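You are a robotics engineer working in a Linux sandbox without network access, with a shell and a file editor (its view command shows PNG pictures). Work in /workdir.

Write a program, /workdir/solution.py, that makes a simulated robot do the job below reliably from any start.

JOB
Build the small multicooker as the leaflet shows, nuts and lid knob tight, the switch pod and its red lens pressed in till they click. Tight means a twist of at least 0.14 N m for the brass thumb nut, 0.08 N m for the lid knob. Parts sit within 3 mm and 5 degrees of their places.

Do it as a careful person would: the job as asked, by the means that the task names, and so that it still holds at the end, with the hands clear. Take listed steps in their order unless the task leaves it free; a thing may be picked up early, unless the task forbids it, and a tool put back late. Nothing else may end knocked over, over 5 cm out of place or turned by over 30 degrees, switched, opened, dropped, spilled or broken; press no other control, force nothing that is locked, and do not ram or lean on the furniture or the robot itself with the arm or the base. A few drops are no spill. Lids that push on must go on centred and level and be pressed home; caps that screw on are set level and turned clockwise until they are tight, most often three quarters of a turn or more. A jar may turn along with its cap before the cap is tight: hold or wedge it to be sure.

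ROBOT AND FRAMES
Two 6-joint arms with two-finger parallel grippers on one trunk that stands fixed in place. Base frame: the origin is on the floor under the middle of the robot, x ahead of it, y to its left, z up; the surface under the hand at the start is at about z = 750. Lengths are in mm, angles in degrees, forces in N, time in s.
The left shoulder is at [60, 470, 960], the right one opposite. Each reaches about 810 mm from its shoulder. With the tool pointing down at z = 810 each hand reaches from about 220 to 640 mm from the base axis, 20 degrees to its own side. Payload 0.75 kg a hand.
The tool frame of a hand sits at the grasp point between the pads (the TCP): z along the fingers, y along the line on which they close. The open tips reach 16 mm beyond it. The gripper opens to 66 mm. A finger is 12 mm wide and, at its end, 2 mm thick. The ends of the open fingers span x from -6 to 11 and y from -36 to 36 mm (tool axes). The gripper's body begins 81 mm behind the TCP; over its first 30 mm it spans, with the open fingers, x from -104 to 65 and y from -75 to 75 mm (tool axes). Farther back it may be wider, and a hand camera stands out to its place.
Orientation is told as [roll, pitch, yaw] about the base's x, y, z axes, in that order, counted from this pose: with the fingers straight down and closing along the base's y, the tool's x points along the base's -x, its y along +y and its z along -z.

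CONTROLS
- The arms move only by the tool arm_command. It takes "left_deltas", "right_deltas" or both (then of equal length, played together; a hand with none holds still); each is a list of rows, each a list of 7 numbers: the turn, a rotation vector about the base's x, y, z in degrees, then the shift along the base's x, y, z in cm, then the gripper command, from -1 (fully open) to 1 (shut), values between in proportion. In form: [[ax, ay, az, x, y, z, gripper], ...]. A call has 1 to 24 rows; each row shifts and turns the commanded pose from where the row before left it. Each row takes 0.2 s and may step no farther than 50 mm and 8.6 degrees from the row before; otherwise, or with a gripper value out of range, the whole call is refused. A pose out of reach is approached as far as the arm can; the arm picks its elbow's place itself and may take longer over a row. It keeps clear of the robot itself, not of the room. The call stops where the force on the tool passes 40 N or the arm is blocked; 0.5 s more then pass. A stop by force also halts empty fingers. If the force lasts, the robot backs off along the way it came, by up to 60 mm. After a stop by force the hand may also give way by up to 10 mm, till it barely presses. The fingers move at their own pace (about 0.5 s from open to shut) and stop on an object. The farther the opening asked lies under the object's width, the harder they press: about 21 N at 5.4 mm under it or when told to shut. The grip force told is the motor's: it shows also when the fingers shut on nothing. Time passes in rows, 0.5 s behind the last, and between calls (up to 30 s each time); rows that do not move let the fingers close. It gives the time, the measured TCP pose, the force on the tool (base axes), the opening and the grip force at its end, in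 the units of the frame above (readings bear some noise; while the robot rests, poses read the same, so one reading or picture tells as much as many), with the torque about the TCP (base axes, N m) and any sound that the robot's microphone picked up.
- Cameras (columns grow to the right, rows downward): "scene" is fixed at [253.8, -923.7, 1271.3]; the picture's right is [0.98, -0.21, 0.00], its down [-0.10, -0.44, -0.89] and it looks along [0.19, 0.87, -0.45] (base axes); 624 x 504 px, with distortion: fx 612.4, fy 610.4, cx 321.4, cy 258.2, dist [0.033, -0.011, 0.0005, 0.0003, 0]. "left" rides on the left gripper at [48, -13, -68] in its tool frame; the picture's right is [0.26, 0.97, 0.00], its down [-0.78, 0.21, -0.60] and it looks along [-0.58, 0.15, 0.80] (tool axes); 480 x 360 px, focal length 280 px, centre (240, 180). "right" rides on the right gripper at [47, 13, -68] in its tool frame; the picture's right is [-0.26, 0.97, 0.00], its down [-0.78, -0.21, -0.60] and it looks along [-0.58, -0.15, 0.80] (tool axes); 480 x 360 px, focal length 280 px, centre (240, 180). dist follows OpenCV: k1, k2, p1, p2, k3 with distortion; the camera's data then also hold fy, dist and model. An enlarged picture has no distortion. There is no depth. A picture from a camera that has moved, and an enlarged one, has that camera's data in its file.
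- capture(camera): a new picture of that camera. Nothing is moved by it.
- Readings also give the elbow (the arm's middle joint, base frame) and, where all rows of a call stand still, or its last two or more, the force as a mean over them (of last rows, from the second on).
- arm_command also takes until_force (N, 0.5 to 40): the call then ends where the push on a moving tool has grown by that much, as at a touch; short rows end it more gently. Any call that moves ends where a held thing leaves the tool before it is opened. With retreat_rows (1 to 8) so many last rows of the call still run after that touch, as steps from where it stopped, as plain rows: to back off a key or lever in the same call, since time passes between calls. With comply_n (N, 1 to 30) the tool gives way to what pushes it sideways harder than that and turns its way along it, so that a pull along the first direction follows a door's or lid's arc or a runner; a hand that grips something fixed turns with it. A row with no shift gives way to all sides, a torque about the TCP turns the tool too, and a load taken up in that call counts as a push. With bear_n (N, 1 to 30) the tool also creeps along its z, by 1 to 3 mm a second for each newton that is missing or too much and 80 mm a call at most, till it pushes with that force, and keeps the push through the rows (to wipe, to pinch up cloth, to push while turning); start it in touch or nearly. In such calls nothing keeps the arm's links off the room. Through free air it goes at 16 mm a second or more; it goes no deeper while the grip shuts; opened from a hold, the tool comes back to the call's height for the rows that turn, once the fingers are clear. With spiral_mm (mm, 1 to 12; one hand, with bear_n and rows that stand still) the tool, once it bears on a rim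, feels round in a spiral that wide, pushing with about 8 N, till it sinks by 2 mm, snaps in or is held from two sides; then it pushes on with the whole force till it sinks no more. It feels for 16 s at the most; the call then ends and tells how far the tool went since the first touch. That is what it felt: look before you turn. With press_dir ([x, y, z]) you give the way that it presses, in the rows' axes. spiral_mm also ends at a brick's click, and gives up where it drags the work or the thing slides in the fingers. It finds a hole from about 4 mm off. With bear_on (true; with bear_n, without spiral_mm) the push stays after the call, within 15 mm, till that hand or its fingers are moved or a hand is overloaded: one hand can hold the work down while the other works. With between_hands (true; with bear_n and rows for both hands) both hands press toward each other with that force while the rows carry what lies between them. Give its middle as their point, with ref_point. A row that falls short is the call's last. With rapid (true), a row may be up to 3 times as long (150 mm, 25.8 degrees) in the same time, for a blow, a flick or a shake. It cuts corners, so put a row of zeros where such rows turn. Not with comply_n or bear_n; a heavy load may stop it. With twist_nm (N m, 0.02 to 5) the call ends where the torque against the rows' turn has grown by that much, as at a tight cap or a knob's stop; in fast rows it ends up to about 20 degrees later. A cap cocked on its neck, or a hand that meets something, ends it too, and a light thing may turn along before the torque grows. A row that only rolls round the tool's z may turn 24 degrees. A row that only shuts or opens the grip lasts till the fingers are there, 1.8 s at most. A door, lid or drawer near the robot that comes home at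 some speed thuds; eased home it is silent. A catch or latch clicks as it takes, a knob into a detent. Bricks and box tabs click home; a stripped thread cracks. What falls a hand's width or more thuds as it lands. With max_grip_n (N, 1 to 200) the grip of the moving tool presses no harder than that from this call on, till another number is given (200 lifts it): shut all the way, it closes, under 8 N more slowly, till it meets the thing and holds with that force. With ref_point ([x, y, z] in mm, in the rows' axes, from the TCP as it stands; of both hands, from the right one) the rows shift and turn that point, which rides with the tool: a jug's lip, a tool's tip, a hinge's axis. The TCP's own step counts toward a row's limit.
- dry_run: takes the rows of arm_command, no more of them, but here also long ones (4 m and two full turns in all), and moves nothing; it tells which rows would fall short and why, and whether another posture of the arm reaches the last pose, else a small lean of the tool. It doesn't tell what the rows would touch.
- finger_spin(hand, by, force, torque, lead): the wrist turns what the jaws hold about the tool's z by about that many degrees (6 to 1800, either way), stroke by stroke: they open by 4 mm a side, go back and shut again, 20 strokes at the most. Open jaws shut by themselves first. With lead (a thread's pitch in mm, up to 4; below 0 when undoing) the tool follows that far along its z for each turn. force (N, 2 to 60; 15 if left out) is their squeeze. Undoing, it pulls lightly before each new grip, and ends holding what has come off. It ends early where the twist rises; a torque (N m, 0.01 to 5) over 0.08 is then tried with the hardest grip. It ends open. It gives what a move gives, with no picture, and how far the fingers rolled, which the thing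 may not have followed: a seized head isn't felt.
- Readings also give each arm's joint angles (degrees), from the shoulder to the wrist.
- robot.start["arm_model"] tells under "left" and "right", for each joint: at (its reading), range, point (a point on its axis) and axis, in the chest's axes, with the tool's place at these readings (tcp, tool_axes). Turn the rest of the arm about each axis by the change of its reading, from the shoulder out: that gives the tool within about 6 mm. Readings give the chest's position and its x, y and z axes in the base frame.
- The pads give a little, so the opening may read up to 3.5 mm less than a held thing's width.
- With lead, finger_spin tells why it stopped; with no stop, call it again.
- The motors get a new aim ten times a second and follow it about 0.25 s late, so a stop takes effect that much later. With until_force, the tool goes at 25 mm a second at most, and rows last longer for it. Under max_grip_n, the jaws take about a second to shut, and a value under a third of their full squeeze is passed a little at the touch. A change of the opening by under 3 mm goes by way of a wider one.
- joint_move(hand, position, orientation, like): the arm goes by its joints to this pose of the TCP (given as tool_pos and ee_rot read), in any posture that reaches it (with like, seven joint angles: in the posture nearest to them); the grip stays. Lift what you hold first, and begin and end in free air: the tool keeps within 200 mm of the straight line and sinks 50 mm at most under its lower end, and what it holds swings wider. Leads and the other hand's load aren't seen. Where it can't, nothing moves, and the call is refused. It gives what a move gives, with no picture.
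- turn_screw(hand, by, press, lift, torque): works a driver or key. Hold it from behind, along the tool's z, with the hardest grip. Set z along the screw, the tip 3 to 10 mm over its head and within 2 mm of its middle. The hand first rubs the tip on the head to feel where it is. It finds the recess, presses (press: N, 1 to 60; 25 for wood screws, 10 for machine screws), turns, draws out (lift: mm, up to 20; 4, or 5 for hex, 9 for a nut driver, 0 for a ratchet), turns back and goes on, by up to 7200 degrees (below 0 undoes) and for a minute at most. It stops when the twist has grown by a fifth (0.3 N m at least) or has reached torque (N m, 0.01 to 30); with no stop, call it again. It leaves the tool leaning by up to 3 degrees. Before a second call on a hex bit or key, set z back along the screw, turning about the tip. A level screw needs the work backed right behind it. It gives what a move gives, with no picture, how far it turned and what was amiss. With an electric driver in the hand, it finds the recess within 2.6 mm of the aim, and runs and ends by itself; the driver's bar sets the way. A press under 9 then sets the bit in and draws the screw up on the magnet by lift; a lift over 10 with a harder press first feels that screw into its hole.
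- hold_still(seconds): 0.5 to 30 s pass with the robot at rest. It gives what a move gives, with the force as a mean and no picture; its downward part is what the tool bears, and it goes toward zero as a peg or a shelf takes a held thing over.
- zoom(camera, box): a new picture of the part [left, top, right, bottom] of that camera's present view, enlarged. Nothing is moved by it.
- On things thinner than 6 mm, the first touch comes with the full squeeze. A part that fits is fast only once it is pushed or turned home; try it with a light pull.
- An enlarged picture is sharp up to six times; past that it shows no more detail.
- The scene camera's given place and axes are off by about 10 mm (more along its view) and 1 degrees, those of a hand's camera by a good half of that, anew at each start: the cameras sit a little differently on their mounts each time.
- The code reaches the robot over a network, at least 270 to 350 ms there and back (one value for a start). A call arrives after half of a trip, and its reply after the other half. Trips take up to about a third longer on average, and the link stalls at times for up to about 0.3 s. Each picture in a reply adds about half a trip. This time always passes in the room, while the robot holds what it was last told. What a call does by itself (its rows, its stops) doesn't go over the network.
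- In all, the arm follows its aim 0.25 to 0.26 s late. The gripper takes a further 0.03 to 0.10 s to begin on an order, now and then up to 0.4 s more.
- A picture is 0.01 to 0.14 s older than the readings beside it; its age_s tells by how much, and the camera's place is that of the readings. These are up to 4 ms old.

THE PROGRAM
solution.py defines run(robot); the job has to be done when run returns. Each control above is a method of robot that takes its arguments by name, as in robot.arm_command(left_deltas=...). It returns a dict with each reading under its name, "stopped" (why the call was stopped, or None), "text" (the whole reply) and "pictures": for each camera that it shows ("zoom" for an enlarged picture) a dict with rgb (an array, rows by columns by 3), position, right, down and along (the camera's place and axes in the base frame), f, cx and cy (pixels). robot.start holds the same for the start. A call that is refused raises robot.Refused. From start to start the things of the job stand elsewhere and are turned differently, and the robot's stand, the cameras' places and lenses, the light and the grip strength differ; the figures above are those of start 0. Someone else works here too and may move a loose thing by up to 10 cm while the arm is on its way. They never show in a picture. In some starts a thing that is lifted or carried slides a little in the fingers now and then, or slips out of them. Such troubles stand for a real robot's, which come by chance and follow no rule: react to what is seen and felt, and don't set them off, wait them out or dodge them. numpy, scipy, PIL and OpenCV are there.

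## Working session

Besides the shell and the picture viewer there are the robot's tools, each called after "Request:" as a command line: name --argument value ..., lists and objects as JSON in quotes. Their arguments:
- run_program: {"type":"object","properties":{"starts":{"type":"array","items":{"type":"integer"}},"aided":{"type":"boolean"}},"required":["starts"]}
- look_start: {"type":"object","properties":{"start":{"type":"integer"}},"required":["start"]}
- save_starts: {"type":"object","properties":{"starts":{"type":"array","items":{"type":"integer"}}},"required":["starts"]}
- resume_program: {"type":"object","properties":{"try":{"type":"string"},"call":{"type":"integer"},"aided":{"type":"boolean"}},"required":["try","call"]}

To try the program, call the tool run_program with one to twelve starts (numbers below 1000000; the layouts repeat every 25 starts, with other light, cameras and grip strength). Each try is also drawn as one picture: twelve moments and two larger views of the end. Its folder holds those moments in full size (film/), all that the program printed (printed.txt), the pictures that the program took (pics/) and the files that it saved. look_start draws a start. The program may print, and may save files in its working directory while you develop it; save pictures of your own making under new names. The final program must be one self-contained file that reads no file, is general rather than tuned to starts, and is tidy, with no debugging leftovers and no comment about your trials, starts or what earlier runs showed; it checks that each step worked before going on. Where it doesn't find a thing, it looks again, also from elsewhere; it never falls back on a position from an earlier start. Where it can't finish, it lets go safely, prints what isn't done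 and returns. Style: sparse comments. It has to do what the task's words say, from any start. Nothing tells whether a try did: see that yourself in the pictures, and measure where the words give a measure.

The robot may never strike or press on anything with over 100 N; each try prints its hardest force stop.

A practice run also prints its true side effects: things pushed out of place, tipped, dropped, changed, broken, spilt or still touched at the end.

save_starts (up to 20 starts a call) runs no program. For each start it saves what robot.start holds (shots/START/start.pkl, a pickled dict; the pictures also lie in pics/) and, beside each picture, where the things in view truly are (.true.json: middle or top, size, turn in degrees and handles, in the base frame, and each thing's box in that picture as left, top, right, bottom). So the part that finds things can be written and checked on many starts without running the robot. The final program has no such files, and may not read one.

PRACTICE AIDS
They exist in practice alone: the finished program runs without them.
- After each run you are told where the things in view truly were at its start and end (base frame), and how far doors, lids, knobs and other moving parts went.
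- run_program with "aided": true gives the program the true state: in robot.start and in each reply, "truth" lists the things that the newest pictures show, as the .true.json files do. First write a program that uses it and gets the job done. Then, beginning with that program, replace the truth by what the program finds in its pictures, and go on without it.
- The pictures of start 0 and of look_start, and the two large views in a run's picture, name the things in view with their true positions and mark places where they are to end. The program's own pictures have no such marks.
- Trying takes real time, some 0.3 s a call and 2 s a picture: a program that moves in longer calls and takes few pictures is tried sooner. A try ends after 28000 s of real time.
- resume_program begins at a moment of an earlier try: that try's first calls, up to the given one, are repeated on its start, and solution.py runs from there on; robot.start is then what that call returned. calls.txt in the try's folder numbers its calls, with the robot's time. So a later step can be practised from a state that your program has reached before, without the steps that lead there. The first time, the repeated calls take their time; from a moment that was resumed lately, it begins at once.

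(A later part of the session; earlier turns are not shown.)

```bash
cd /workdir && wc -l src/*.py && cat src/j_job.py
```

```text
   151 src/a_geom.py
   201 src/b_calib.py
   196 src/c_solids.py
   174 src/d_view.py
   211 src/e_rig.py
   233 src/f_parts.py
   299 src/g_world.py
   344 src/h_plan.py
   325 src/i_skills.py
   563 src/j_job.py
  2697 total


# ---------------------------------------------------------------- the job

class Thread:
    """The twist that a screwed part needs, its turns, the finger tips' height over its seat and how far they press down."""

    def __init__(self, twist, turns, tips, press):
        self.twist, self.turns, self.tips, self.press = twist, turns, tips, press


class Step:
    """A part, the part that takes it and its seat there.

    `entry` is the height over the seat at which it goes in, `free` that at which it is let go.
    A `loose` part has so much play that it has to be centred by sight; a `blind` one hides its seat.
    The `dodges` are the offsets from the seat that are tried one after the other.
    """

    def __init__(self, name, parent, seat, entry, free=0.0, thread=None, loose=False, blind=False, dodges=(np.eye(4),) * 4):
        self.name, self.parent, self.seat, self.entry = name, parent, pose(seat), entry
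        self.free, self.thread, self.loose, self.blind, self.dodges = free, thread, loose, blind, dodges


STEPS = [Step("spring", "base", (0, 0, 20.0), 5),
         *[Step("spacer", "base", (*post, 20.0), 27) for post in POSTS],
         Step("plate", "base", (0, 0, 34.0), 13),
         *[Step("nut", "base", (*post, 39.0), 8, 6.3, Thread(0.14, 6.3, 11.5, 0)) for post in POSTS],
         Step("thermostat", "plate", (0, 0, -10.1), 12, 9),
         Step("shell", "base", (0, 0, 20.0), 7, dodges=pose((0, 0, 0), rot(2, [0, 3, -3, 6, -6]))),
         Step("pod", "base", (-108, 0, 12.0), 9.5, 4),
         Step("lens", "pod", (0, 0, 40.0), 6, 5),
         Step("pot", "shell", (0, 0, 28.1), 60, loose=True),
         Step("lid", "pot", (0, 0, 69.3), 7, loose=True, blind=True),
         Step("knob", "lid", (0, 0, 33.1), 7.9, 2.0, Thread(0.08, 2.4, 15.0, 8), loose=True),
         Step("cup", "shell", (0, 101.8, 32.0), 14),
         Step("holder", "shell", (0, -101.85, 32.0), 14),
         Step("paddle", "holder", (0, 0, 3.3), 42.7, dodges=pose(np.outer([0, 3.5, -3.5, 0], EY)))]


def step_of(name):
    return next(step for step in STEPS if step.name == name)


def seat_in_base(name):
    return np.eye(4) if name == "base" else seat_in_base(step_of(name).parent) @ step_of(name).seat


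@functools.lru_cache(4)
def union(parts):
    """The shape made of these shapes at their offsets."""
    return Shape(*[piece.moved(np.array(offset)) for shape, offset in parts for piece in shape.pieces])


class Screwing:
    """A part that has been set on its thread: the hand that turns it, that hand's first pose and the degrees left."""

    def __init__(self, step, hand):
        self.step, self.hand, self.thing, self.tool = step, hand, hand.held, hand.tool
        self.left, self.caught = 360.0 * step.thread.turns, False


class Job(Worker):
    """Builds the cooker."""

    def __init__(self, robot):
        super().__init__(robot)
        self.site, self.kept, self.fixed, self.done = None, [], [], 0
        self.screwing, self.adrift, self.trusted = None, False, False

    @property
    def base(self):
        return self.world.all("base")[0]

    def seat(self, step):
        return self.world.all(step.parent)[0].T @ step.seat

    def cooker(self, loose=False):
        """The shape of what is built, the loose parts only if asked for."""
        parts = [t for t in self.world.things if t is self.base or (t.built and (loose or not t.loose))]
        return union(tuple((t.shape, tuple(np.round(apply(inv(self.base.T), t.T[:3, 3]), 2))) for t in parts))

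    # ---- getting over setbacks

    def insist(self, action, *arguments):
        """Does something, and tries again after a setback."""
        patience = 14
        while True:
            self.attempt = None
            try:
                return action(*arguments)
            except Exception as setback:
                print("Setback: %s" % setback)
                patience -= getattr(setback, "weight", 1)
                if patience <= 0:
                    raise
                if self.attempt:
                    self.world.shunned.append(self.attempt)
                self.regain()

    def regain(self):
        """Takes the hands back from what they were at, and notes what they have lost."""
        for hand in self.hands:
            where = apply(hand.tool, TIP)
            if self.screwing and hand is self.screwing.hand:
                hand.held = None
            elif hand.held and not hand.gripping:
                hand.held.lose(where)
                hand.held = None
            if hand.held is None and hand.width == 0:
                self.rig.set_fingers(hand, hand.opening + SPARE, slack=True)
            if self.world and self.world.room(arm_balls(hand, hand.tool, carried_balls(hand)), [hand.held], 20.0).min() < 15:
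                goal = shifted(hand.tool, 25 * EZ) if hand.held else hover(hand.tool)
                for _ in range(3):
                    self.rig.line(hand, goal, 8.0, touching=True)
                    if norm(gap(goal, hand.tool)) < 6:
                        break
                    hand.aim, hand.lessons = hand.q, 0

    def doubt(self, point):
        """Counts the small parts that lie about the point as lost, so that they are looked at anew."""
        for thing in self.world.things:
            free = not thing.built and thing.T is not None and all(hand.held is not thing for hand in self.hands)
            if free and thing.shape.radius < 45 and norm(thing.middle - point) < 80:
                thing.lose(thing.middle)

    def find_again(self):
        """Looks for the cooker if it seems to have moved, and for the parts that are lost."""
        world, base, things = self.world, self.base, self.world.things
        if self.adrift:
            whole = Thing(Kind("cooker", self.cooker(True), 1, []))
            world.things, world.obstacles[1:] = [t for t in things if not t.built] + [whole], [(whole.shape, base.T)]
            try:
                self.find([whole], [], base.T[:3, 3])
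            finally:
                world.things, world.obstacles[1:] = things, []
            self.shift_cooker(gap(base.T, whole.T), base.T[:3, 3])
            self.adrift, self.trusted, base.built = False, True, self.done > 0
        for thing in things:
            if thing.T is None:
                self.find([thing], [], thing.last)

    # ---- fetching

    def planner(self, thing):
        return Planner(self.world, self.hands, thing, self.kept, self.fixed)

    def fetch(self, thing, aside=False, step=None):
        """Takes the part in the grip that gets it to the step's seat; with `aside`, only sets it down out of the way."""
        step = step or step_of(thing.kind.name)
        for _ in range(16):
            planner = self.planner(thing)
            seat = self.site @ seat_in_base(step.name) if aside else self.seat(step)
            try:
                move = planner.plan(shifted(seat, step.free * EZ), step.entry - step.free + 12, step.thread is not None, aside)
            except Impasse:
                if planner.holder:
                    planner.holder.hold, planner.holder.slides = inv(planner.holder.grip.T), 3
                raise
            if not self.clear(*planner.blockers(move), thing) and (planner.holder or self.pick(thing, move)):
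                self.attempt = move.hand, move.goal @ move.grip.T
                if move.final:
                    return move
                if self.lay(thing, move) and aside:
                    return None
        raise Setback("the %s does not get nearer to its place" % thing.kind.name)

    def clear(self, things, outlines, waiting):
        """Sets the smallest of these things down outside the outlines, or else notes it as fixed; tells whether there was any."""
        kept, fixed = self.kept, self.fixed
        for thing in sorted(things, key=lambda t: t.shape.radius)[:1]:
            self.kept, self.fixed = kept + outlines, fixed + [waiting]
            try:
                self.fetch(thing, True)
            except Impasse:
                fixed = fixed + [thing]
            finally:
                self.kept, self.fixed = kept, fixed
        return bool(things)

    def make_way(self):
        """Sets aside those parts that the finished cooker would shut in."""
        world, base = self.world, self.base
        whole = union(tuple((KINDS[name].shape, tuple(seat_in_base(name)[:3, 3])) for name in ("shell", "pod", "lid", "knob", "cup", "holder")))
        for thing in [t for t in world.things if not t.built and t.kind.name != "shell"]:
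            now = self.planner(thing).first[0].min()
            world.obstacles.append((whole, base.T))
            later = self.planner(thing).first[0].min()
            world.obstacles.pop()
            if later > now + (25 if thing.shape.radius > 45 else 8):
                self.clear([thing], [], base)

    def place_base(self):
        """Slides the base to where one arm can work all round it."""
        world, base, crowd = self.world, self.base, None
        for _ in range(20):
            if crowd is None or any(t in self.fixed for t in crowd):
                self.site = choose_site(world, self.hands, self.fixed)
                self.kept = [apply(self.site, np.r_[ring_points(125, 0, 24), BASE.points[::20]])]
            if norm(gap(base.T, self.site)) < 8:
                base.T = upright(base.T, MAT_Z)
                self.site, base.built = base.T, True
                return
            way = np.vstack([apply(T, BASE.points[::20]) for T in (base.T, self.site)])
            crowd = [t for t in world.things if t.kind.name not in ("base", "paddle") and in_the_way(t, base.T, self.site[None])[0]]
            if not self.clear(crowd, [way], base):
                self.slide(base, way)
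        raise Setback("the base does not get to its place")

    def slide(self, base, way):
        planner, whole = self.planner(base), gap(base.T, self.site)
        costs = np.array([planner.options(nudged(base.T, whole * share))[0][0] for share in np.linspace(0, 1, 7)])
        costs = costs[0] + np.maximum.accumulate(costs)[2:] + np.linspace(16, 0, 5)[:, None, None]
        demand(costs.min() < np.inf, "no hand can slide the base")
        k, h, g = np.unravel_index(costs.argmin(), costs.shape)
        hand = self.hands[h]
        moves = [Move(hand, planner.grips[g], nudged(base.T, whole * share / 6), True) for share in range(1, k + 3)]
        things, outlines = (sum(lists, []) for lists in zip(*map(planner.blockers, moves)))
        if not self.clear(things, outlines + [way], base) and self.pick(base, moves[-1]):
            try:
                self.line(hand, moves[-1].goal @ inv(hand.hold), 10.0, touching=True)
            finally:
                self.release(hand)
                base.T = upright(base.T, MAT_Z)
            self.confirm(base, hand)

    # ---- fitting

    def shows(self, fit):
        """Whether enough of the cooker is in sight to go by the fit; if it is, the cooker has to be there."""
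        self.adrift = fit.length > 250 and fit.share < 0.28 and not self.trusted
        demand(not self.adrift, "the cooker is not where it was")
        return fit.length > 250 and fit.share > 0.28

    def find_cooker(self, views, others):
        """Measures the base with what is firm on it as a whole."""
        T = self.base.T
        others = [(shape, U) for shape, U in others if not any(t.built and not t.loose and t.T is U for t in self.world.things)]
        cooker = self.cooker()
        stayed = snap(cooker, views, T, spread_of([0.2, 0.2, 0.4], [1, 1, 0.6]), others, 1.6)
        moved = hunt(cooker, views, T, spread_of([0.2, 0.2, 1.6], [4, 4, 0.6]), others, 8.0)
        turned = snap(cooker, views, spun(cooker, views, moved.T), spread_of([0.2, 0.2, 1.5], [1.5, 1.5, 0.6]), others, 1.6)
        fit = max([stayed] + [f for f in (moved, turned) if outdoes(f, stayed)], key=lambda f: f.share)
        if self.shows(fit):
            self.shift_cooker(gap(T, fit.T), T[:3, 3])

    def find_parent(self, step, views, others):
        """Measures the part that has the step's seat, and lets what is built follow it; returns the seat's pose."""
        parent = self.world.all(step.parent)[0]
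        others = [(shape, T) for shape, T in others if shape is not parent.shape]
        play = 2.0 if parent.loose else 1.0
        spread = about(spread_of([0.25, 0.25, 0.5], [play, play, 0.5]), parent.T, self.seat(step)[:3, 3])
        fit = (hunt if parent.loose else snap)(parent.shape, views, parent.T, spread, others, 2 * play)
        if fit.length < 150 or fit.share < 0.3 or step.blind:
            return self.seat(step)
        self.shift_cooker(gap(parent.T, fit.T), parent.T[:3, 3], parent.loose)
        return fit.T @ step.seat

    def shift_cooker(self, change, pivot, only_loose=False):
        for thing in self.world.things:
            if thing.built and (thing.loose or not only_loose):
                thing.T = nudged(thing.T, change * [0, 0, 1, 1, 1, 0], pivot)

    def line_up(self, step, hand, dodge):
        """Brings the held part just over its seat, looking at both; returns the pose that it is to get, offset by `dodge`."""
        thing, radius, planned = hand.held, hand.held.shape.radius + 10, hand.hold
        for look in range(4):
            views = [self.look(hand)] if look == 0 or radius > 50 else []
            if radius <= 50:
                views.append(self.look_closely(hand, apply(hand.tool @ hand.hold, thing.kind.middle) - 5 * EZ, radius))
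            self.size_up(hand, views[-1:], self.world.solids([thing]))
            demand(hand.sure and not has_slid(hand, planned), "the %s has slid in the fingers" % step.name)
            T = hand.tool @ hand.hold
            if look == 0:
                self.find_cooker(views, self.world.solids([thing]) + [(thing.shape, T)])
            seat = thing.kind.matched(self.find_parent(step, views, self.world.solids([thing]) + [(thing.shape, T)]), T)
            if step.thread:
                seat = pose(seat[:3, 3], turn_to(hand.tool[:3, 2], -EZ) @ T[:3, :3])
            seat = seat @ dodge
            over = shifted(seat, (step.entry + 4) * EZ)
            if look and norm(gap(T, over) * [1, 1, 1, 1, 1, 0.5]) < 1.2 + 0.5 * look:
                break
            self.line(hand, over @ inv(hand.hold), 6.0, point=over[:3, 3])
        return seat

    def lower(self, hand, seat, height, step=2.5):
        """Presses the held part toward this height over the seat; returns the height that it gets to."""
        goal = shifted(seat, height * EZ)
        self.line(hand, goal @ inv(hand.hold), step, point=goal[:3, 3], touching=True)
        return (hand.tool @ hand.hold)[2, 3] - seat[2, 3]

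    def wiggle(self, hand, seat, level, radius):
        """Circles about the seat with the held part pressed toward this level."""
        sway = 0 if hand.held.kind.round else np.degrees(0.7 * radius / hand.held.shape.radius)
        Ts = [nudged(seat, np.r_[0, 0, sway * np.sin(2.5 * a), radius * np.cos(a), radius * np.sin(a), level])
              for a in np.linspace(0, 2.4 * np.pi, 13)]
        stopped = self.rig.follow({hand: hand.readings_for(np.array(Ts) @ inv(hand.hold))}, rest=0, touching=True)
        demand(not stopped, stopped)

    def gauge(self, step, hand):
        """Where the held part is seen to be, counted from its seat."""
        thing, T, seat = hand.held, self.base.T, self.seat(step)[:3, 3]
        views = [self.look(hand)]
        views.append(self.look_closely(hand, apply(hand.tool @ hand.hold, thing.kind.middle) - 5 * EZ, thing.shape.radius + 14))
        held = self.size_up(hand, views[1:], self.world.solids([thing])).T
        fit = snap(self.cooker(), views, T, about(spread_of([0.3, 0.3, 0.5], [1, 1, 1.5]), T, seat), [(thing.shape, held)], 2.5)
        return held[:3, 3] - (apply(fit.T @ inv(T), seat) if fit.share > 0.28 else seat)

    def sink(self, step, hand, seat, radius):
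        """Lowers the held part to where it is to be let go, circling if it sticks; tells whether it got there."""
        for height in [*np.arange(step.entry - 4.5, step.free - 0.5, -15), step.free - 2]:
            limit = max(height + 3.3, step.entry - 10)
            reached = self.lower(hand, seat, height, 2.5 if height > step.entry - 15 else 5.0)
            if reached > min(limit, height + 8) and not self.rig.snapped:
                self.wiggle(hand, seat, max(height, reached - 3.5), radius)
                reached = self.lower(hand, seat, height)
            if reached > min(limit, height + 8) and not self.rig.snapped:
                return reached < max(limit, (step.entry + step.free + 1) / 2)
        return True

    def ease_in(self, step, hand, seat):
        """As `sink`, but by sight and with no push to the side, which would break the pod out of its catch."""
        for height in (step.free - 2, step.free - 4.5):
            self.lower(hand, seat, height)
            off = self.gauge(step, hand)
            if self.rig.snapped or off[2] < step.entry - 1:
                return True
            if norm(off[:2]) > 1.3:
                break
        return False

    def insert(self, step, hand):
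        """Lowers the held part onto its seat."""
        thing = hand.held
        for radius, dodge in zip((1.8, 2.6, 1.8, 3.2, 2.6), step.dodges):
            seat, self.rig.snapped = self.line_up(step, hand, dodge), False
            entered = self.ease_in(step, hand, seat) if step.name == "lens" else self.sink(step, hand, seat, radius)
            upside_down = False
            if entered and step.name == "nut":
                self.lower(hand, seat, -3)
                upside_down = self.gauge(step, hand)[2] < step.free / 3
            if (entered and not upside_down) or (step.blind and radius > 3):
                thing.clicked = self.rig.snapped
                return
            self.line(hand, shifted(seat, (step.entry + 8) * EZ) @ inv(hand.hold), 5.0)
            if upside_down:
                hand.hold = hand.taken = hand.hold @ thing.kind.over
                raise Setback("the nut is upside down")
        raise Setback("the %s does not go in" % step.name)

    def latch(self, new=None):
        """Presses home what has popped out of its catch again, and the new part."""
        rig = self.rig
        things = [t for name in ("pod", "lens") for t in self.world.all(name) if t.built or t is new]
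        for _ in range(3):
            for thing in things:
                if not thing.clicked:
                    thing.clicked = self.press(thing)
                    demand(thing.clicked, "the %s does not click" % thing.kind.name)
                elif rig.pops and self.press(thing):
                    rig.pops -= 1
        if rig.pops:
            print("The pod or its lens may not be fast.")
        rig.pops = 0

    # ---- screwing

    def roll_range(self, hand, tool):
        """The angles between which the wrist is free to roll with the tool at this pose."""
        angles, spin = np.arange(-160, 161, 10.0), hand.chain.side * hand.readings_for(tool)[5]
        balls = arm_balls(hand, tool @ pose(R=rot(2, angles - spin)), BODY_BALLS)[:, :len(BODY_BALLS)]
        barred = angles[self.world.room(balls).min(1) < 3]
        return barred[barred < spin].max(initial=-170) + 10, barred[barred > spin].min(initial=170) - 10

    def regrip(self, work, spin, offset):
        """Lets go of the part on its thread, rolls to `spin` and grips it anew.

        The part comes to lie `offset` from the wrist's axis, toward the middle of the pads.
        """
        step, hand, thing = work.step, work.hand, work.thing
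        self.rig.set_fingers(hand, hand.grip.opening, slack=True)
        hand.held = None
        self.rig.roll(hand, spin, 23)
        seat = self.seat(step)
        T = thing.T = shifted(seat, step.free * max(work.left, 0) / (360 * step.thread.turns) * EZ)
        views = [self.look_closely(hand, thing.middle, thing.shape.radius + 11)]
        fit = snap(thing.shape, views, T, spread_of(0.5, [2.5, 2.5, 1.0]), (), 4.0)
        if fit.share < 0.52:
            fit = max(fit, hunt(thing.shape, views, T, spread_of(0.5, [6, 6, 1.0]), (), 10.0), key=lambda f: f.share)
        if fit.share > 0.35:
            self.shift_cooker(gap(T, fit.T) * [0, 0, 0, 1, 1, 0], T[:3, 3], step.loose)
            thing.T = pose(np.r_[fit.T[:2, 3], T[2, 3]])
            work.caught |= work.left < 360 * (step.thread.turns - 1.2)
        R = turn_to(hand.tool[:3, 2], -EZ) @ hand.tool[:3, :3]
        aim = np.r_[thing.T[:2, 3], seat[2, 3] + step.thread.tips] - R @ [offset, 0, TIP[2]]
        if step.loose:
            aim += np.clip(self.off_axis(thing) + R @ [offset, 0, 0], -1.5, 1.5)
        self.settle(hand, pose(aim, R), 6.0, 1.2)
        self.rig.set_fingers(hand, 0, slack=True)
        if not (hand.gripping or work.caught or fit.share > 0.35):
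            self.screwing = None
        demand(hand.gripping, "the fingers missed the %s" % step.name)
        hand.held, hand.hold = thing, inv(hand.tool) @ thing.T
        if step.thread.press:
            self.line(hand, shifted(hand.tool, -step.thread.press * EZ), 4.0, touching=True)

    def screw(self, work):
        """Turns the part down stroke by stroke till the twist rises, then tightens it."""
        hand, thread, rig = work.hand, work.step.thread, self.rig
        (low, high), idle, firm = self.roll_range(hand, work.tool), [0.05], 0
        if hand.held is None:
            self.travel(hand, shifted(work.tool, 30 * EZ))
            self.find_cooker([self.look(hand)], self.world.solids())
            self.regrip(work, low, 1.5)
        while True:
            before = hand.spin
            stopped = rig.roll(hand, high, 23 if work.left - (high - before) > 250 else 12, twist_nm=0.04)
            work.left -= hand.spin - before
            idle += [] if stopped else [hand.twist]
            for _ in range(4 if stopped or work.left < -400 else 0):
                self.regrip(work, min(hand.spin, high - 36), TIP[0])
                twists = []
                while len(twists) < 6 and max(twists, default=0) < 1.5 * thread.twist:
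                    rig.roll(hand, hand.spin + 6, 2)
                    twists.append(hand.twist - np.median(idle))
                firm += max(twists) > 1.1 * thread.twist
                if firm > 1:
                    return
                if max(twists) < 0.6 * thread.twist:
                    break
            if work.left < -1300:
                print("The %s may not be tight." % work.step.name)
                return
            self.regrip(work, low, 1.5)

    # ---- the whole

    def off_axis(self, thing):
        """The shift that brings the part onto the cooker's axis."""
        return (self.world.all("shell")[0].T - thing.T)[:3, 3] * [1, 1, 0]

    def inspect(self, step, thing, hand):
        """Tells whether the part lies on its seat, with a look from elsewhere in case of doubt."""
        shape, views, sights = thing.shape, [], []
        for look in range(2):
            if look or shape.radius > 60 or step.loose:
                hand, _ = self.look_at(thing.middle, 130 + shape.radius, sights)
            sights.append(unit(thing.middle - hand.camera[:3, 3]))
            views.append(self.look(hand))
            if shape.radius < 50:
                views.append(self.look_closely(hand, thing.middle, shape.radius + 14))
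            self.find_cooker(views, self.world.solids())
            self.find_parent(step, views, self.world.solids())
            seat, others = thing.kind.matched(self.seat(step), thing.T), self.world.solids([thing])
            play = 2.5 if step.loose else 1.0
            seated = hunt(shape, views, seat, spread_of([0.2, 0.2, 1], [play, play, 0.6]), others, 2.4 * play)
            Ts = [shifted(seated.T, EZ * height) for height in np.arange(0, min(step.entry, 30) + 3, 4.0)]
            fit = max((snap(shape, views, T, about(spread_of(2, [play, play, 2.5]), T, apply(T, thing.kind.middle)), others, 2.0)
                       for T in Ts), key=lambda f: f.share)
            off, thing.T = gap(seated.T, fit.T), fit.T
            lifted = off[5] + np.radians(norm(off[:2])) * norm(thing.kind.hull[:, :2]).max()
            if seated.share > 0.35 and (lifted < 3.5 or seated.share > fit.share - 0.03) and norm(gap(seat, seated.T)[3:]) < 2.6 * play:
                thing.T = pose(np.r_[seated.T[:2, 3], seat[2, 3]], self.seat(step)[:3, :3])
                return True
        return False

    def centre(self, step, thing):
        """Brings a loose part onto the cooker's axis: the fingers close about that place, but short of a grip."""
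        for _ in range(5):
            off = self.off_axis(thing)
            if norm(off) < (1.1 if step.thread else 1.6):
                return
            planner = Planner(self.world, self.hands, thing, self.kept, self.world.things)
            hand, grip = planner.cheapest(*(a[0] for a in planner.options(shifted(thing.T, off), push=unit(off))))
            goal = shifted(thing.T, off) @ grip.T
            self.travel(hand, hover(goal), min(grip.opening + 2 * norm(off), FULL_OPEN))
            self.look(hand)
            self.settle(hand, hover(goal, 0.3), 20.0, 2.5)
            self.settle(hand, goal, 8.0, 0.6)
            for width in (grip.width + 1.5, grip.opening):
                self.rig.set_fingers(hand, width)
            self.back_off(hand)
            self.inspect(step, thing, hand)

    def mount(self, step):
        """Fetches a part for the step and sets it on its seat; returns the part and the hand that still holds it."""
        loose = [thing for thing in self.world.all(step.name) if not thing.built]
        held = [hand.held for hand in self.hands if hand.held in loose]
        thing = (held or sorted(loose, key=lambda t: norm(t.middle - self.seat(step)[:3, 3])))[0]
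        try:
            move = self.fetch(thing, step=step)
        except Impasse:
            self.doubt(thing.middle)
            raise
        self.travel(move.hand, shifted(move.goal, (step.entry - step.free + 12) * EZ) @ inv(move.hand.hold))
        self.insert(step, move.hand)
        return thing, move.hand

    def build(self, step):
        self.find_again()
        for hand in self.hands:
            if hand.held and not (self.base.built and hand.held.kind.name == step.name and hand.sure and hand.slides < 3):
                self.fetch(hand.held, True)
        if not self.base.built:
            self.place_base()
        self.fixed = []
        if step.name == "shell" and not any(hand.held for hand in self.hands):
            self.make_way()
        thing, hand = (self.screwing.thing, self.screwing.hand) if self.screwing else self.mount(step)
        if step.thread:
            self.screwing = self.screwing or Screwing(step, hand)
            self.screw(self.screwing)
        self.release(hand)
        self.latch(thing)
        if not self.inspect(step, thing, hand):
            if step.blind:
                pot = self.world.all("pot")[0]
                pot.T = pose(np.r_[thing.T[:2, 3] + 2.5 * unit(thing.T[:2, 2]), pot.T[2, 3]])
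            demand(thing.clicked or (step.thread and self.screwing.left < 500), "the %s is not on its seat" % step.name)
            thing.T = self.seat(step)
        thing.built, thing.loose = True, step.loose
        self.screwing, self.trusted = None, False

    def work(self):
        if self.world is None:
            self.insist(self.survey)
        for step in STEPS[self.done:]:
            self.insist(self.build, step)
            self.done, self.world.shunned = self.done + 1, []
            if step.loose:
                self.insist(self.centre, step, self.world.all(step.name)[0])

    def withdraw(self):
        """Sets down what is still held, and parks both hands."""
        for hand in self.hands:
            if hand.held:
                self.fetch(hand.held, True)
        for hand in self.hands if self.world else ():
            self.travel(hand, parking(hand))

    def let_go(self):
        """Lowers what is still held till it touches, and lets go of it there."""
        for hand in self.hands:
            if hand.held:
                fall = apply(hand.tool @ hand.hold, hand.held.kind.hull)[:, 2].min() - TABLE_Z
                self.rig.line(hand, shifted(hand.tool, -fall * EZ), 5.0, touching=True, until_force=10)
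                self.rig.set_fingers(hand, hand.grip.opening, slack=True)
                self.rig.line(hand, hover(hand.tool), 10.0)


def run(robot):
    job = Job(robot)
    try:
        job.work()
        print("The multicooker is built.")
    except Exception as setback:
        print("Not done: %s (%s)" % (", ".join(step.name for step in STEPS[job.done:]), setback))
        job.regain()
    try:
        job.insist(job.withdraw)
    except Exception as setback:
        print("The hands are not parked (%s)" % setback)
        job.let_go()
```

```bash
cd /workdir && cat src/i_skills.py
```

```text
# ---------------------------------------------------------------- looking, taking and setting down

# For the left camera: its place, the heading of its sight and its angle from the vertical.
SURVEY = [(290, 420, 1050, 5, 22), (290, 220, 1060, 0, 22), (300, 30, 1040, -10, 28), (500, 150, 1050, 60, 22),
          (560, 480, 1050, -70, 15), (620, 230, 1040, -140, 8), (600, 480, 1050, 130, 8)]
SURVEY_PAIRS = [(0, 2), (1, 1), (2, 0), (3, 4), (5, 6), (4, 3), (6, 5)]


def parking(hand):
    return pose([340, -hand.chain.side * 530, 1010], tool_axes(0))


def demand(condition, complaint):
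    if not condition:
        raise Setback(complaint)


def has_slid(hand, planned):
    """Whether the part has slid so far in the fingers that a new plan is needed; the hand keeps count."""
    slide = hand.hold @ inv(planned)
    slid = norm(turn_of(slide[:3, :3])) > 6 or norm(apply(slide, TIP) - TIP) > 3.5
    hand.slides += int(slid)
    return slid


class Worker:
    """Moves one arm at a time, finds the parts, takes them and sets them down."""

    def __init__(self, robot):
        self.rig = Rig(robot)
        self.hands, self.world, self.white, self.attempt = self.rig.hands, None, {}, None

    # ---- moving

    def travel(self, hand, goal, width=None):
        """Parks the other hand and takes this one to the goal; its opening changes to `width` where there is room for that."""
        if width is not None and abs(width - hand.opening) > 3:
            balls = np.vstack([hand_balls(w) for w in np.linspace(hand.opening, width, 4)])
            ups = np.array([climb(hand, hand.tool, hand.tool[2, 3] + rise)[0] for rise in (0, 30, 60, 90)])
            first = np.argmax(np.r_[self.world.room(arm_balls(hand, ups[:-1], balls)).min(1) > 4, True])
            if first:
                self.line(hand, ups[first], 30.0)
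        hand.width = hand.width if width is None else width
        for mover, T in [(other, parking(other)) for other in self.hands if other is not hand] + [(hand, goal)]:
            if mover is hand or norm(gap(mover.tool, T)) > 25:
                mover.drift = np.eye(4)
                self.world.shunned.append((mover, T))
                stopped = self.rig.follow({mover: route(self.world, mover, T, 30.0 if mover.held else 45.0)})
                demand(not stopped, stopped)
                self.world.shunned.pop()

    def line(self, hand, goal, step=12.0, **options):
        demand(hand.held is None or hand.reaches(goal), "a pose is out of reach")
        stopped = self.rig.line(hand, goal, step, **options)
        demand(not stopped, stopped)

    def settle(self, hand, goal, step, tolerance):
        """Brings the finger tips to where they are at the goal; returns what is left, in the tool's axes."""
        left = np.zeros(3)
        for tries in range(9):
            before, left = left, (apply(goal, TIP) - apply(hand.tool, TIP)) @ goal[:3, :3]
            stuck = min(norm(left), before @ unit(left)) if tries > 1 else 0
            demand(stuck < 6, "something is in the way of the %s hand" % hand.name)
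            near = np.abs(left * [1, 0.7, 0.9]).max() < tolerance + 0.2 * max(tries - 1, 0)
            if (near and (tries or norm(gap(hand.tool, goal)[:3]) < 2)) or tries == 8 or stuck > 4:
                return left
            self.line(hand, goal, step)

    # ---- looking

    def view_of(self, hand, picture, camera):
        """The picture with the fingers masked, but for what is too near the lens to show."""
        mount = self.rig.cal.mount(hand.name)
        view, tool, limit = View(picture, camera, self.white[hand]), camera @ inv(mount), (round(mount[0, 3]) - 12, 99, 99)
        if hand.held:
            view.hiders = [(finger(limit), tool @ np.diag([1, side, 1, 1]) @ pose(EY * (hand.opening + 1) / 2)) for side in (1, -1)]
        else:
            for corners in finger_corners(hand.opening, 2.0):
                view.cover(apply(tool, np.minimum(corners, limit)))
        return view

    def look(self, hand):
        picture = self.rig.shoot(hand)
        self.rig.locate(hand, picture, learn=hand.held is None)
        return self.view_of(hand, picture, hand.camera)

    def look_closely(self, hand, point, radius):
        """An enlarged view of what lies within the radius of the point."""
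        lens = self.rig.robot.start["pictures"][hand.name]
        local, frame = apply(inv(hand.camera), point), np.array(lens["rgb"].shape[1::-1]) / 2
        half = frame * np.clip(radius * lens["f"] / local[2] / frame[1], 1 / 6, 1)
        middle = np.clip(local[:2] / local[2] * lens["f"] + [lens["cx"], lens["cy"]], half, 2 * frame - half)
        picture = self.rig.shoot(hand, np.r_[middle - half, middle + half] if half[0] < frame[0] else None)
        return self.view_of(hand, picture, hand.camera)

    def look_at(self, point, distance, avoid=()):
        """Goes to look at the point; returns the hand and its line of sight."""
        hand, T, sight = vantage(self.world, [hand for hand in self.hands if hand.held is None], point, distance, avoid)
        self.travel(hand, T, FULL_OPEN)
        return hand, sight

    def survey(self):
        """Calibrates both arms on the mat's grid and finds the mat and all parts."""
        rig, cal, shots = self.rig, self.rig.cal, []
        for lower in (0, 35):
            for pair in SURVEY_PAIRS:
                ways = {}
                for hand, (x, y, z, towards, slant) in zip(self.hands, (SURVEY[k] for k in pair)):
                    side = -hand.chain.side
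                    camera = pose([x, side * y, z - lower], rot(2, side * towards) @ rot(1, 180 - slant) @ rot(2, 90))
                    ways[hand] = hand.track(camera @ inv(cal.mount(hand.name)))
                rig.follow(ways)
                shots += [(hand, hand.q, rig.shoot(hand)) for hand in self.hands]
            if min(cal.begin([(hand.name, q, picture) for hand, q, picture in shots]).values()) > 2:
                break
        else:
            raise Setback("the mat's grid does not show")
        rig.follow({hand: hand.track(parking(hand)) for hand in self.hands})
        for hand in self.hands:
            pictures = [picture for h, _, picture in shots if h is hand]
            self.white[hand] = np.median(np.log(4.0 + np.vstack([p["rgb"][mat_pixels(np.float32(p["rgb"]))] for p in pictures])), 0)
            mount, T = cal.mount(hand.name), np.eye(4)
            fingers = View(dict(pictures[0], rgb=np.uint8(np.median([p["rgb"] for p in pictures], 0))), mount)
            for reach in (6, 3, 1.5):
                fit = refine(OPEN_FINGERS, [fingers], T, np.eye(4), about(spread_of(0.3, 3), T, mount[:3, 3]), reach=reach)
                T = fit.T
            if fit.share > 0.8:
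                cal.pin(hand.name, TIP - apply(T, TIP))
        views = []
        for hand, q, picture in shots:
            camera = cal.locate(hand.name, q, picture, False)
            views.append(self.view_of(hand, picture, cal.camera(hand.name, q)[0] if camera is None else camera))
        self.world = World(find_mat(views, cal.x[30:]))
        self.find(self.world.things, views)
        self.world.fence_leaflet()

    def find(self, things, views, near=None):
        """Finds these parts in the views, and takes more where too little shows; first about `near`, if given.

        A small part that lies on its side counts only after a close look, a faint likeness after two from different sides.
        """
        world, spots = self.world, self.world.spots(25.0).reshape(-1, 3) + 8 * EZ
        for thing in things:
            thing.T = None
        unseen, area, hunches, probes, sights = np.ones(len(spots), bool), (None, 0.0), [], [], []
        given = fresh = views

        def sights_of(point):
            return [sight for probed, sight in probes if norm(point - probed) < 15]

        def scan(views, area, taken):
            for thing in [thing for thing in things if thing.T is None]:
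                stand, radius = thing.kind.name == "paddle" and area[0] is None, thing.shape.radius
                pending = [h[2] for h in hunches if h[1] == radius and h[0] > 0.3]
                merit, T = detect(world, thing, views, *((world.origin + STAND, 30.0) if stand else area), taken + pending)
                big = radius > 30 and (thing.kind.name != "paddle" or merit and T[2, 2] > 0.9)
                if merit > (0.33 if big or (sights and area[1]) else 0.45) and (big or area[1] == 25 or abs(T[2, 2]) > 0.9):
                    thing.T = T
                    continue
                if stand:
                    hunches.append((0.31, radius, world.origin + STAND + thing.kind.middle))
                if merit > 0.15:
                    hunches.append((merit, radius, apply(T, thing.kind.middle)))

        for _ in range(36):
            if fresh:
                scan(views, area, [])
            if len(fresh) == 2 and len(given) > 2 and len(probes) < 5:
                scan(given, (None, 0.0), [point for point, _ in probes])
            missing = [thing for thing in things if thing.T is None]
            if not missing:
                return
            for view in fresh:
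                well = np.all(np.abs(view.project(spots) - view.middle) < view.middle - 25, 1)
                unseen &= ~(well & view.shows(spots, world.solids()) & (norm(spots - view.camera[:3, 3]) < 1.5 * view.f))
            known = [t.middle for t in world.things if t.T is not None]
            hunches = sorted((h for h in hunches if len(sights_of(h[2])) <= (h[0] > 0.3) and all(norm(h[2] - p) > 12 for p in known)),
                             key=lambda h: -h[0])
            bare = world.bare(spots)
            if not hunches and not np.any(unseen & bare):
                unseen[:] = True
            unseen &= bare
            wanted = unseen * (1 + 30 * (norm(spots - near) < 130) if near is not None else 1)
            worth = (norm(spots[:, None] - spots) < 110) @ wanted * unseen
            close = hunches and (hunches[0][0] > 0.3 or worth.max() < (8 if hunches[0][0] < 0.2 else 16))
            _, radius, point = hunches[0] if close else (0, 0, near if near is not None and not views else spots[worth.argmax()])
            unseen &= norm(spots - point) > 40
            hunches, sights = [h for h in hunches if not close or norm(h[2] - point) > 15], sights_of(point) if close else []
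            try:
                hand, sight = self.look_at(point, max(190, 3 * radius) if close else 290, sights)
            except Setback:
                fresh = []
                continue
            probes += [(point, sight)] * bool(close)
            fresh = [self.look(hand)] + ([self.look_closely(hand, point, radius + 25)] if close else [])
            views, area = views[-9:] + fresh, (point, 25 if close else 220)
        raise Missing("the %s cannot be found" % missing[0].kind.name)

    def confirm(self, thing, hand):
        """Measures the part under the hand anew; tells whether it still is where it was thought to be."""
        before, shape, others = thing.T, thing.shape, self.world.solids([thing])
        views = [self.look(hand)]
        if shape.radius > 60:
            spread = about(spread_of([0.6, 0.6, 1.5], [2.5, 2.5, 1]), before, apply(hand.tool, TIP))
            fit = snap(shape, views, before, spread, others, 4.0)
            found = fit.share > 0.42
        else:
            views.append(self.look_closely(hand, thing.middle, shape.radius + 12))
            merit, fit = search(self.world, thing.kind, views, np.r_[thing.middle[:2], self.world.floor(thing.middle)], others, before)
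            found = merit > 0.33
        if not found:
            thing.lose(thing.middle)
            self.find([thing], views[:1], thing.last)
            return False
        thing.T = thing.kind.matched(fit.T, before)
        return norm(gap(before, thing.T) / [8, 8, 8, 8, 8, 4]) < 1

    def size_up(self, hand, views, others):
        """Measures how the part sits in the hand."""
        kind, shape, tool, pivot = hand.held.kind, hand.held.shape, hand.tool, apply(hand.tool, TIP - 3 * EZ)
        before = tool @ hand.taken

        def fitted(T, loose):
            spread = about(spread_of(np.array([1.2, 1.7, 1.2]) * loose, np.array([1.0, 0.4, 1.0]) * loose, tool[:3, :3]), T, pivot)
            twist = np.r_[T[:3, 2], 0, 0, 0] * {"paddle": 4.0, "plate": 3.0}.get(kind.name, 0.0)
            return snap(shape, views, T, spread + np.outer(twist, twist), others, 1.5 + shape.radius / 30)

        fit = fitted(before, 1)
        if kind.name == "pot":
            # Too little of its rim shows to tell a slide.
            hand.hold = inv(tool) @ (fit.T if fit.share > 0.45 else before)
            return fit
        if fit.share < (0.5 if shape.radius > 60 else 0.6):
            offsets = np.array(list(itertools.product(np.arange(-9, 10, 1.5), [0], np.arange(-4.5, 13, 1.5)))) @ tool[:3, :3].T
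            Ts = [nudged(before, np.r_[tool[:3, :3] @ [a, b, 0], 0, 0, 0], pivot)
                  for a in ((-6, -3, 0, 3, 6) if shape.radius > 60 else (0,)) for b in range(-50, 51, 5) if abs(b) < 31 or kind.name == "paddle"]
            if kind.name == "paddle":
                Ts += list(before @ pose((0, 0, 0), rot(2, np.arange(-35, 36, 10.0))))
            scores = np.array([evidence(shape, views, T, offsets, 1.0) for T in Ts])
            slid = max((fitted(shifted(Ts[k], offsets[scores[k].argmax()]), 1.5) for k in np.argsort(-scores.max(1))[:3]),
                       key=lambda f: f.share)
            if slid.share > fit.share + (0.12 if shape.radius > 60 else 0.08) + 15 / (slid.length + 50):
                fit, hand.taken = slid, inv(tool) @ slid.T
        if kind.name in ("plate", "shell"):
            turned = fitted(spun(shape, views, fit.T), 1)
            if outdoes(turned, fit):
                fit, hand.taken = turned, inv(tool) @ turned.T
        hand.sure = fit.share > 0.33
        hand.hold = inv(tool) @ fit.T if hand.sure else hand.hold
        return fit

    # ---- handling

    def pick(self, thing, move):
        """Takes the part, unless it has moved; tells whether it did."""
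        hand, grip = move.hand, move.grip
        self.attempt = hand, thing.T @ grip.T
        self.travel(hand, hover(thing.T @ grip.T), grip.opening)
        if not self.confirm(thing, hand):
            return False
        goal = thing.T @ grip.T
        self.settle(hand, hover(goal, 0.3), 20.0, 2.5)
        left = self.settle(hand, goal, 8.0, 1.0)
        demand(norm(left) < 3.3, "the fingers do not get round the %s" % thing.kind.name)
        self.rig.set_fingers(hand, 0)
        hand.grip = grip
        demand(hand.gripping and hand.opening < 1.06 * grip.width + 2.5, "the fingers missed the %s" % thing.kind.name)
        hand.held, hand.sure, hand.slides = thing, True, 0
        hand.hold = hand.taken = shifted(inv(grip.T), left * [1, 0, 1])
        return True

    def release(self, hand):
        hand.held.T = hand.tool @ hand.hold
        self.rig.set_fingers(hand, hand.grip.opening, slack=True)
        hand.held = None
        self.back_off(hand)

    def back_off(self, hand):
        tool = hand.tool
        self.line(hand, hover(tool, 0.25), 6.0, rest=0, touching=True)
        self.line(hand, hover(tool), 20.0)

    def lay(self, thing, move):
        """Sets the held part down on the table, unless it has slid in the fingers; tells whether it did.

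        A part that keeps sliding is set down as it hangs.
        """
        hand, planned, radius = move.hand, move.hand.hold, thing.shape.radius
        overs = shifted(move.goal, np.linspace(12 + 0.3 * radius, 14, 4)[:, None] * EZ) @ inv(planned)
        self.travel(hand, overs[np.argmax(np.r_[strain(hand, overs[:-1]) < 12, True])])
        self.size_up(hand, [self.look_closely(hand, apply(hand.tool @ planned, thing.kind.middle), radius + 12)], self.world.solids([thing]))
        goal = thing.kind.matched(move.goal, hand.tool @ hand.hold)
        if has_slid(hand, planned):
            if hand.slides < 3:
                return False
            goal, hand.sure = self.world.laid(thing.kind, (hand.tool @ hand.hold)[:3, :3], apply(goal, thing.kind.middle)), False
        self.line(hand, shifted(goal, 6 * EZ) @ inv(hand.hold), 8.0, rest=0)
        self.line(hand, shifted(goal, -1.2 * EZ) @ inv(hand.hold), 3.0, touching=True)
        miss = gap(goal, hand.tool @ hand.hold)[3:]
        demand(norm(miss) < (10 if hand.sure else 20), "the %s does not get down to the table" % thing.kind.name)
        self.release(hand)
        thing.T = shifted(goal, np.r_[miss[:2], -thing.kind.drop])
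        if radius > 45 or not hand.sure:
            self.confirm(thing, hand)
        return True

    def press(self, thing):
        """Presses a part home with the finger tips, harder and harder; tells whether it clicked."""
        planner = Planner(self.world, self.hands, thing, [], self.world.things, thing.kind.presses)
        hand, grip = planner.cheapest(*planner.first)
        self.attempt = hand, thing.T @ grip.T
        self.travel(hand, hover(thing.T @ grip.T, 0.6), grip.opening)
        views = [self.look(hand), self.look_closely(hand, thing.middle, thing.shape.radius + 12)]
        fit = snap(thing.shape, views, thing.T, about(spread_of(2, [2, 2, 1.5]), thing.T, thing.middle), self.world.solids([thing]), 3.0)
        goal = shifted(thing.T @ grip.T, (apply(fit.T, thing.kind.middle) - thing.middle) * (fit.share > 0.35))
        self.rig.snapped = False
        self.settle(hand, shifted(goal, 5 * EZ), 12.0, 0.8)
        self.line(hand, shifted(goal, EZ), 3.0, touching=True)
        for _ in range(7):
            if self.rig.snapped or self.rig.bear_down(hand, 2.0):
                break
        self.back_off(hand)
        return self.rig.snapped
```

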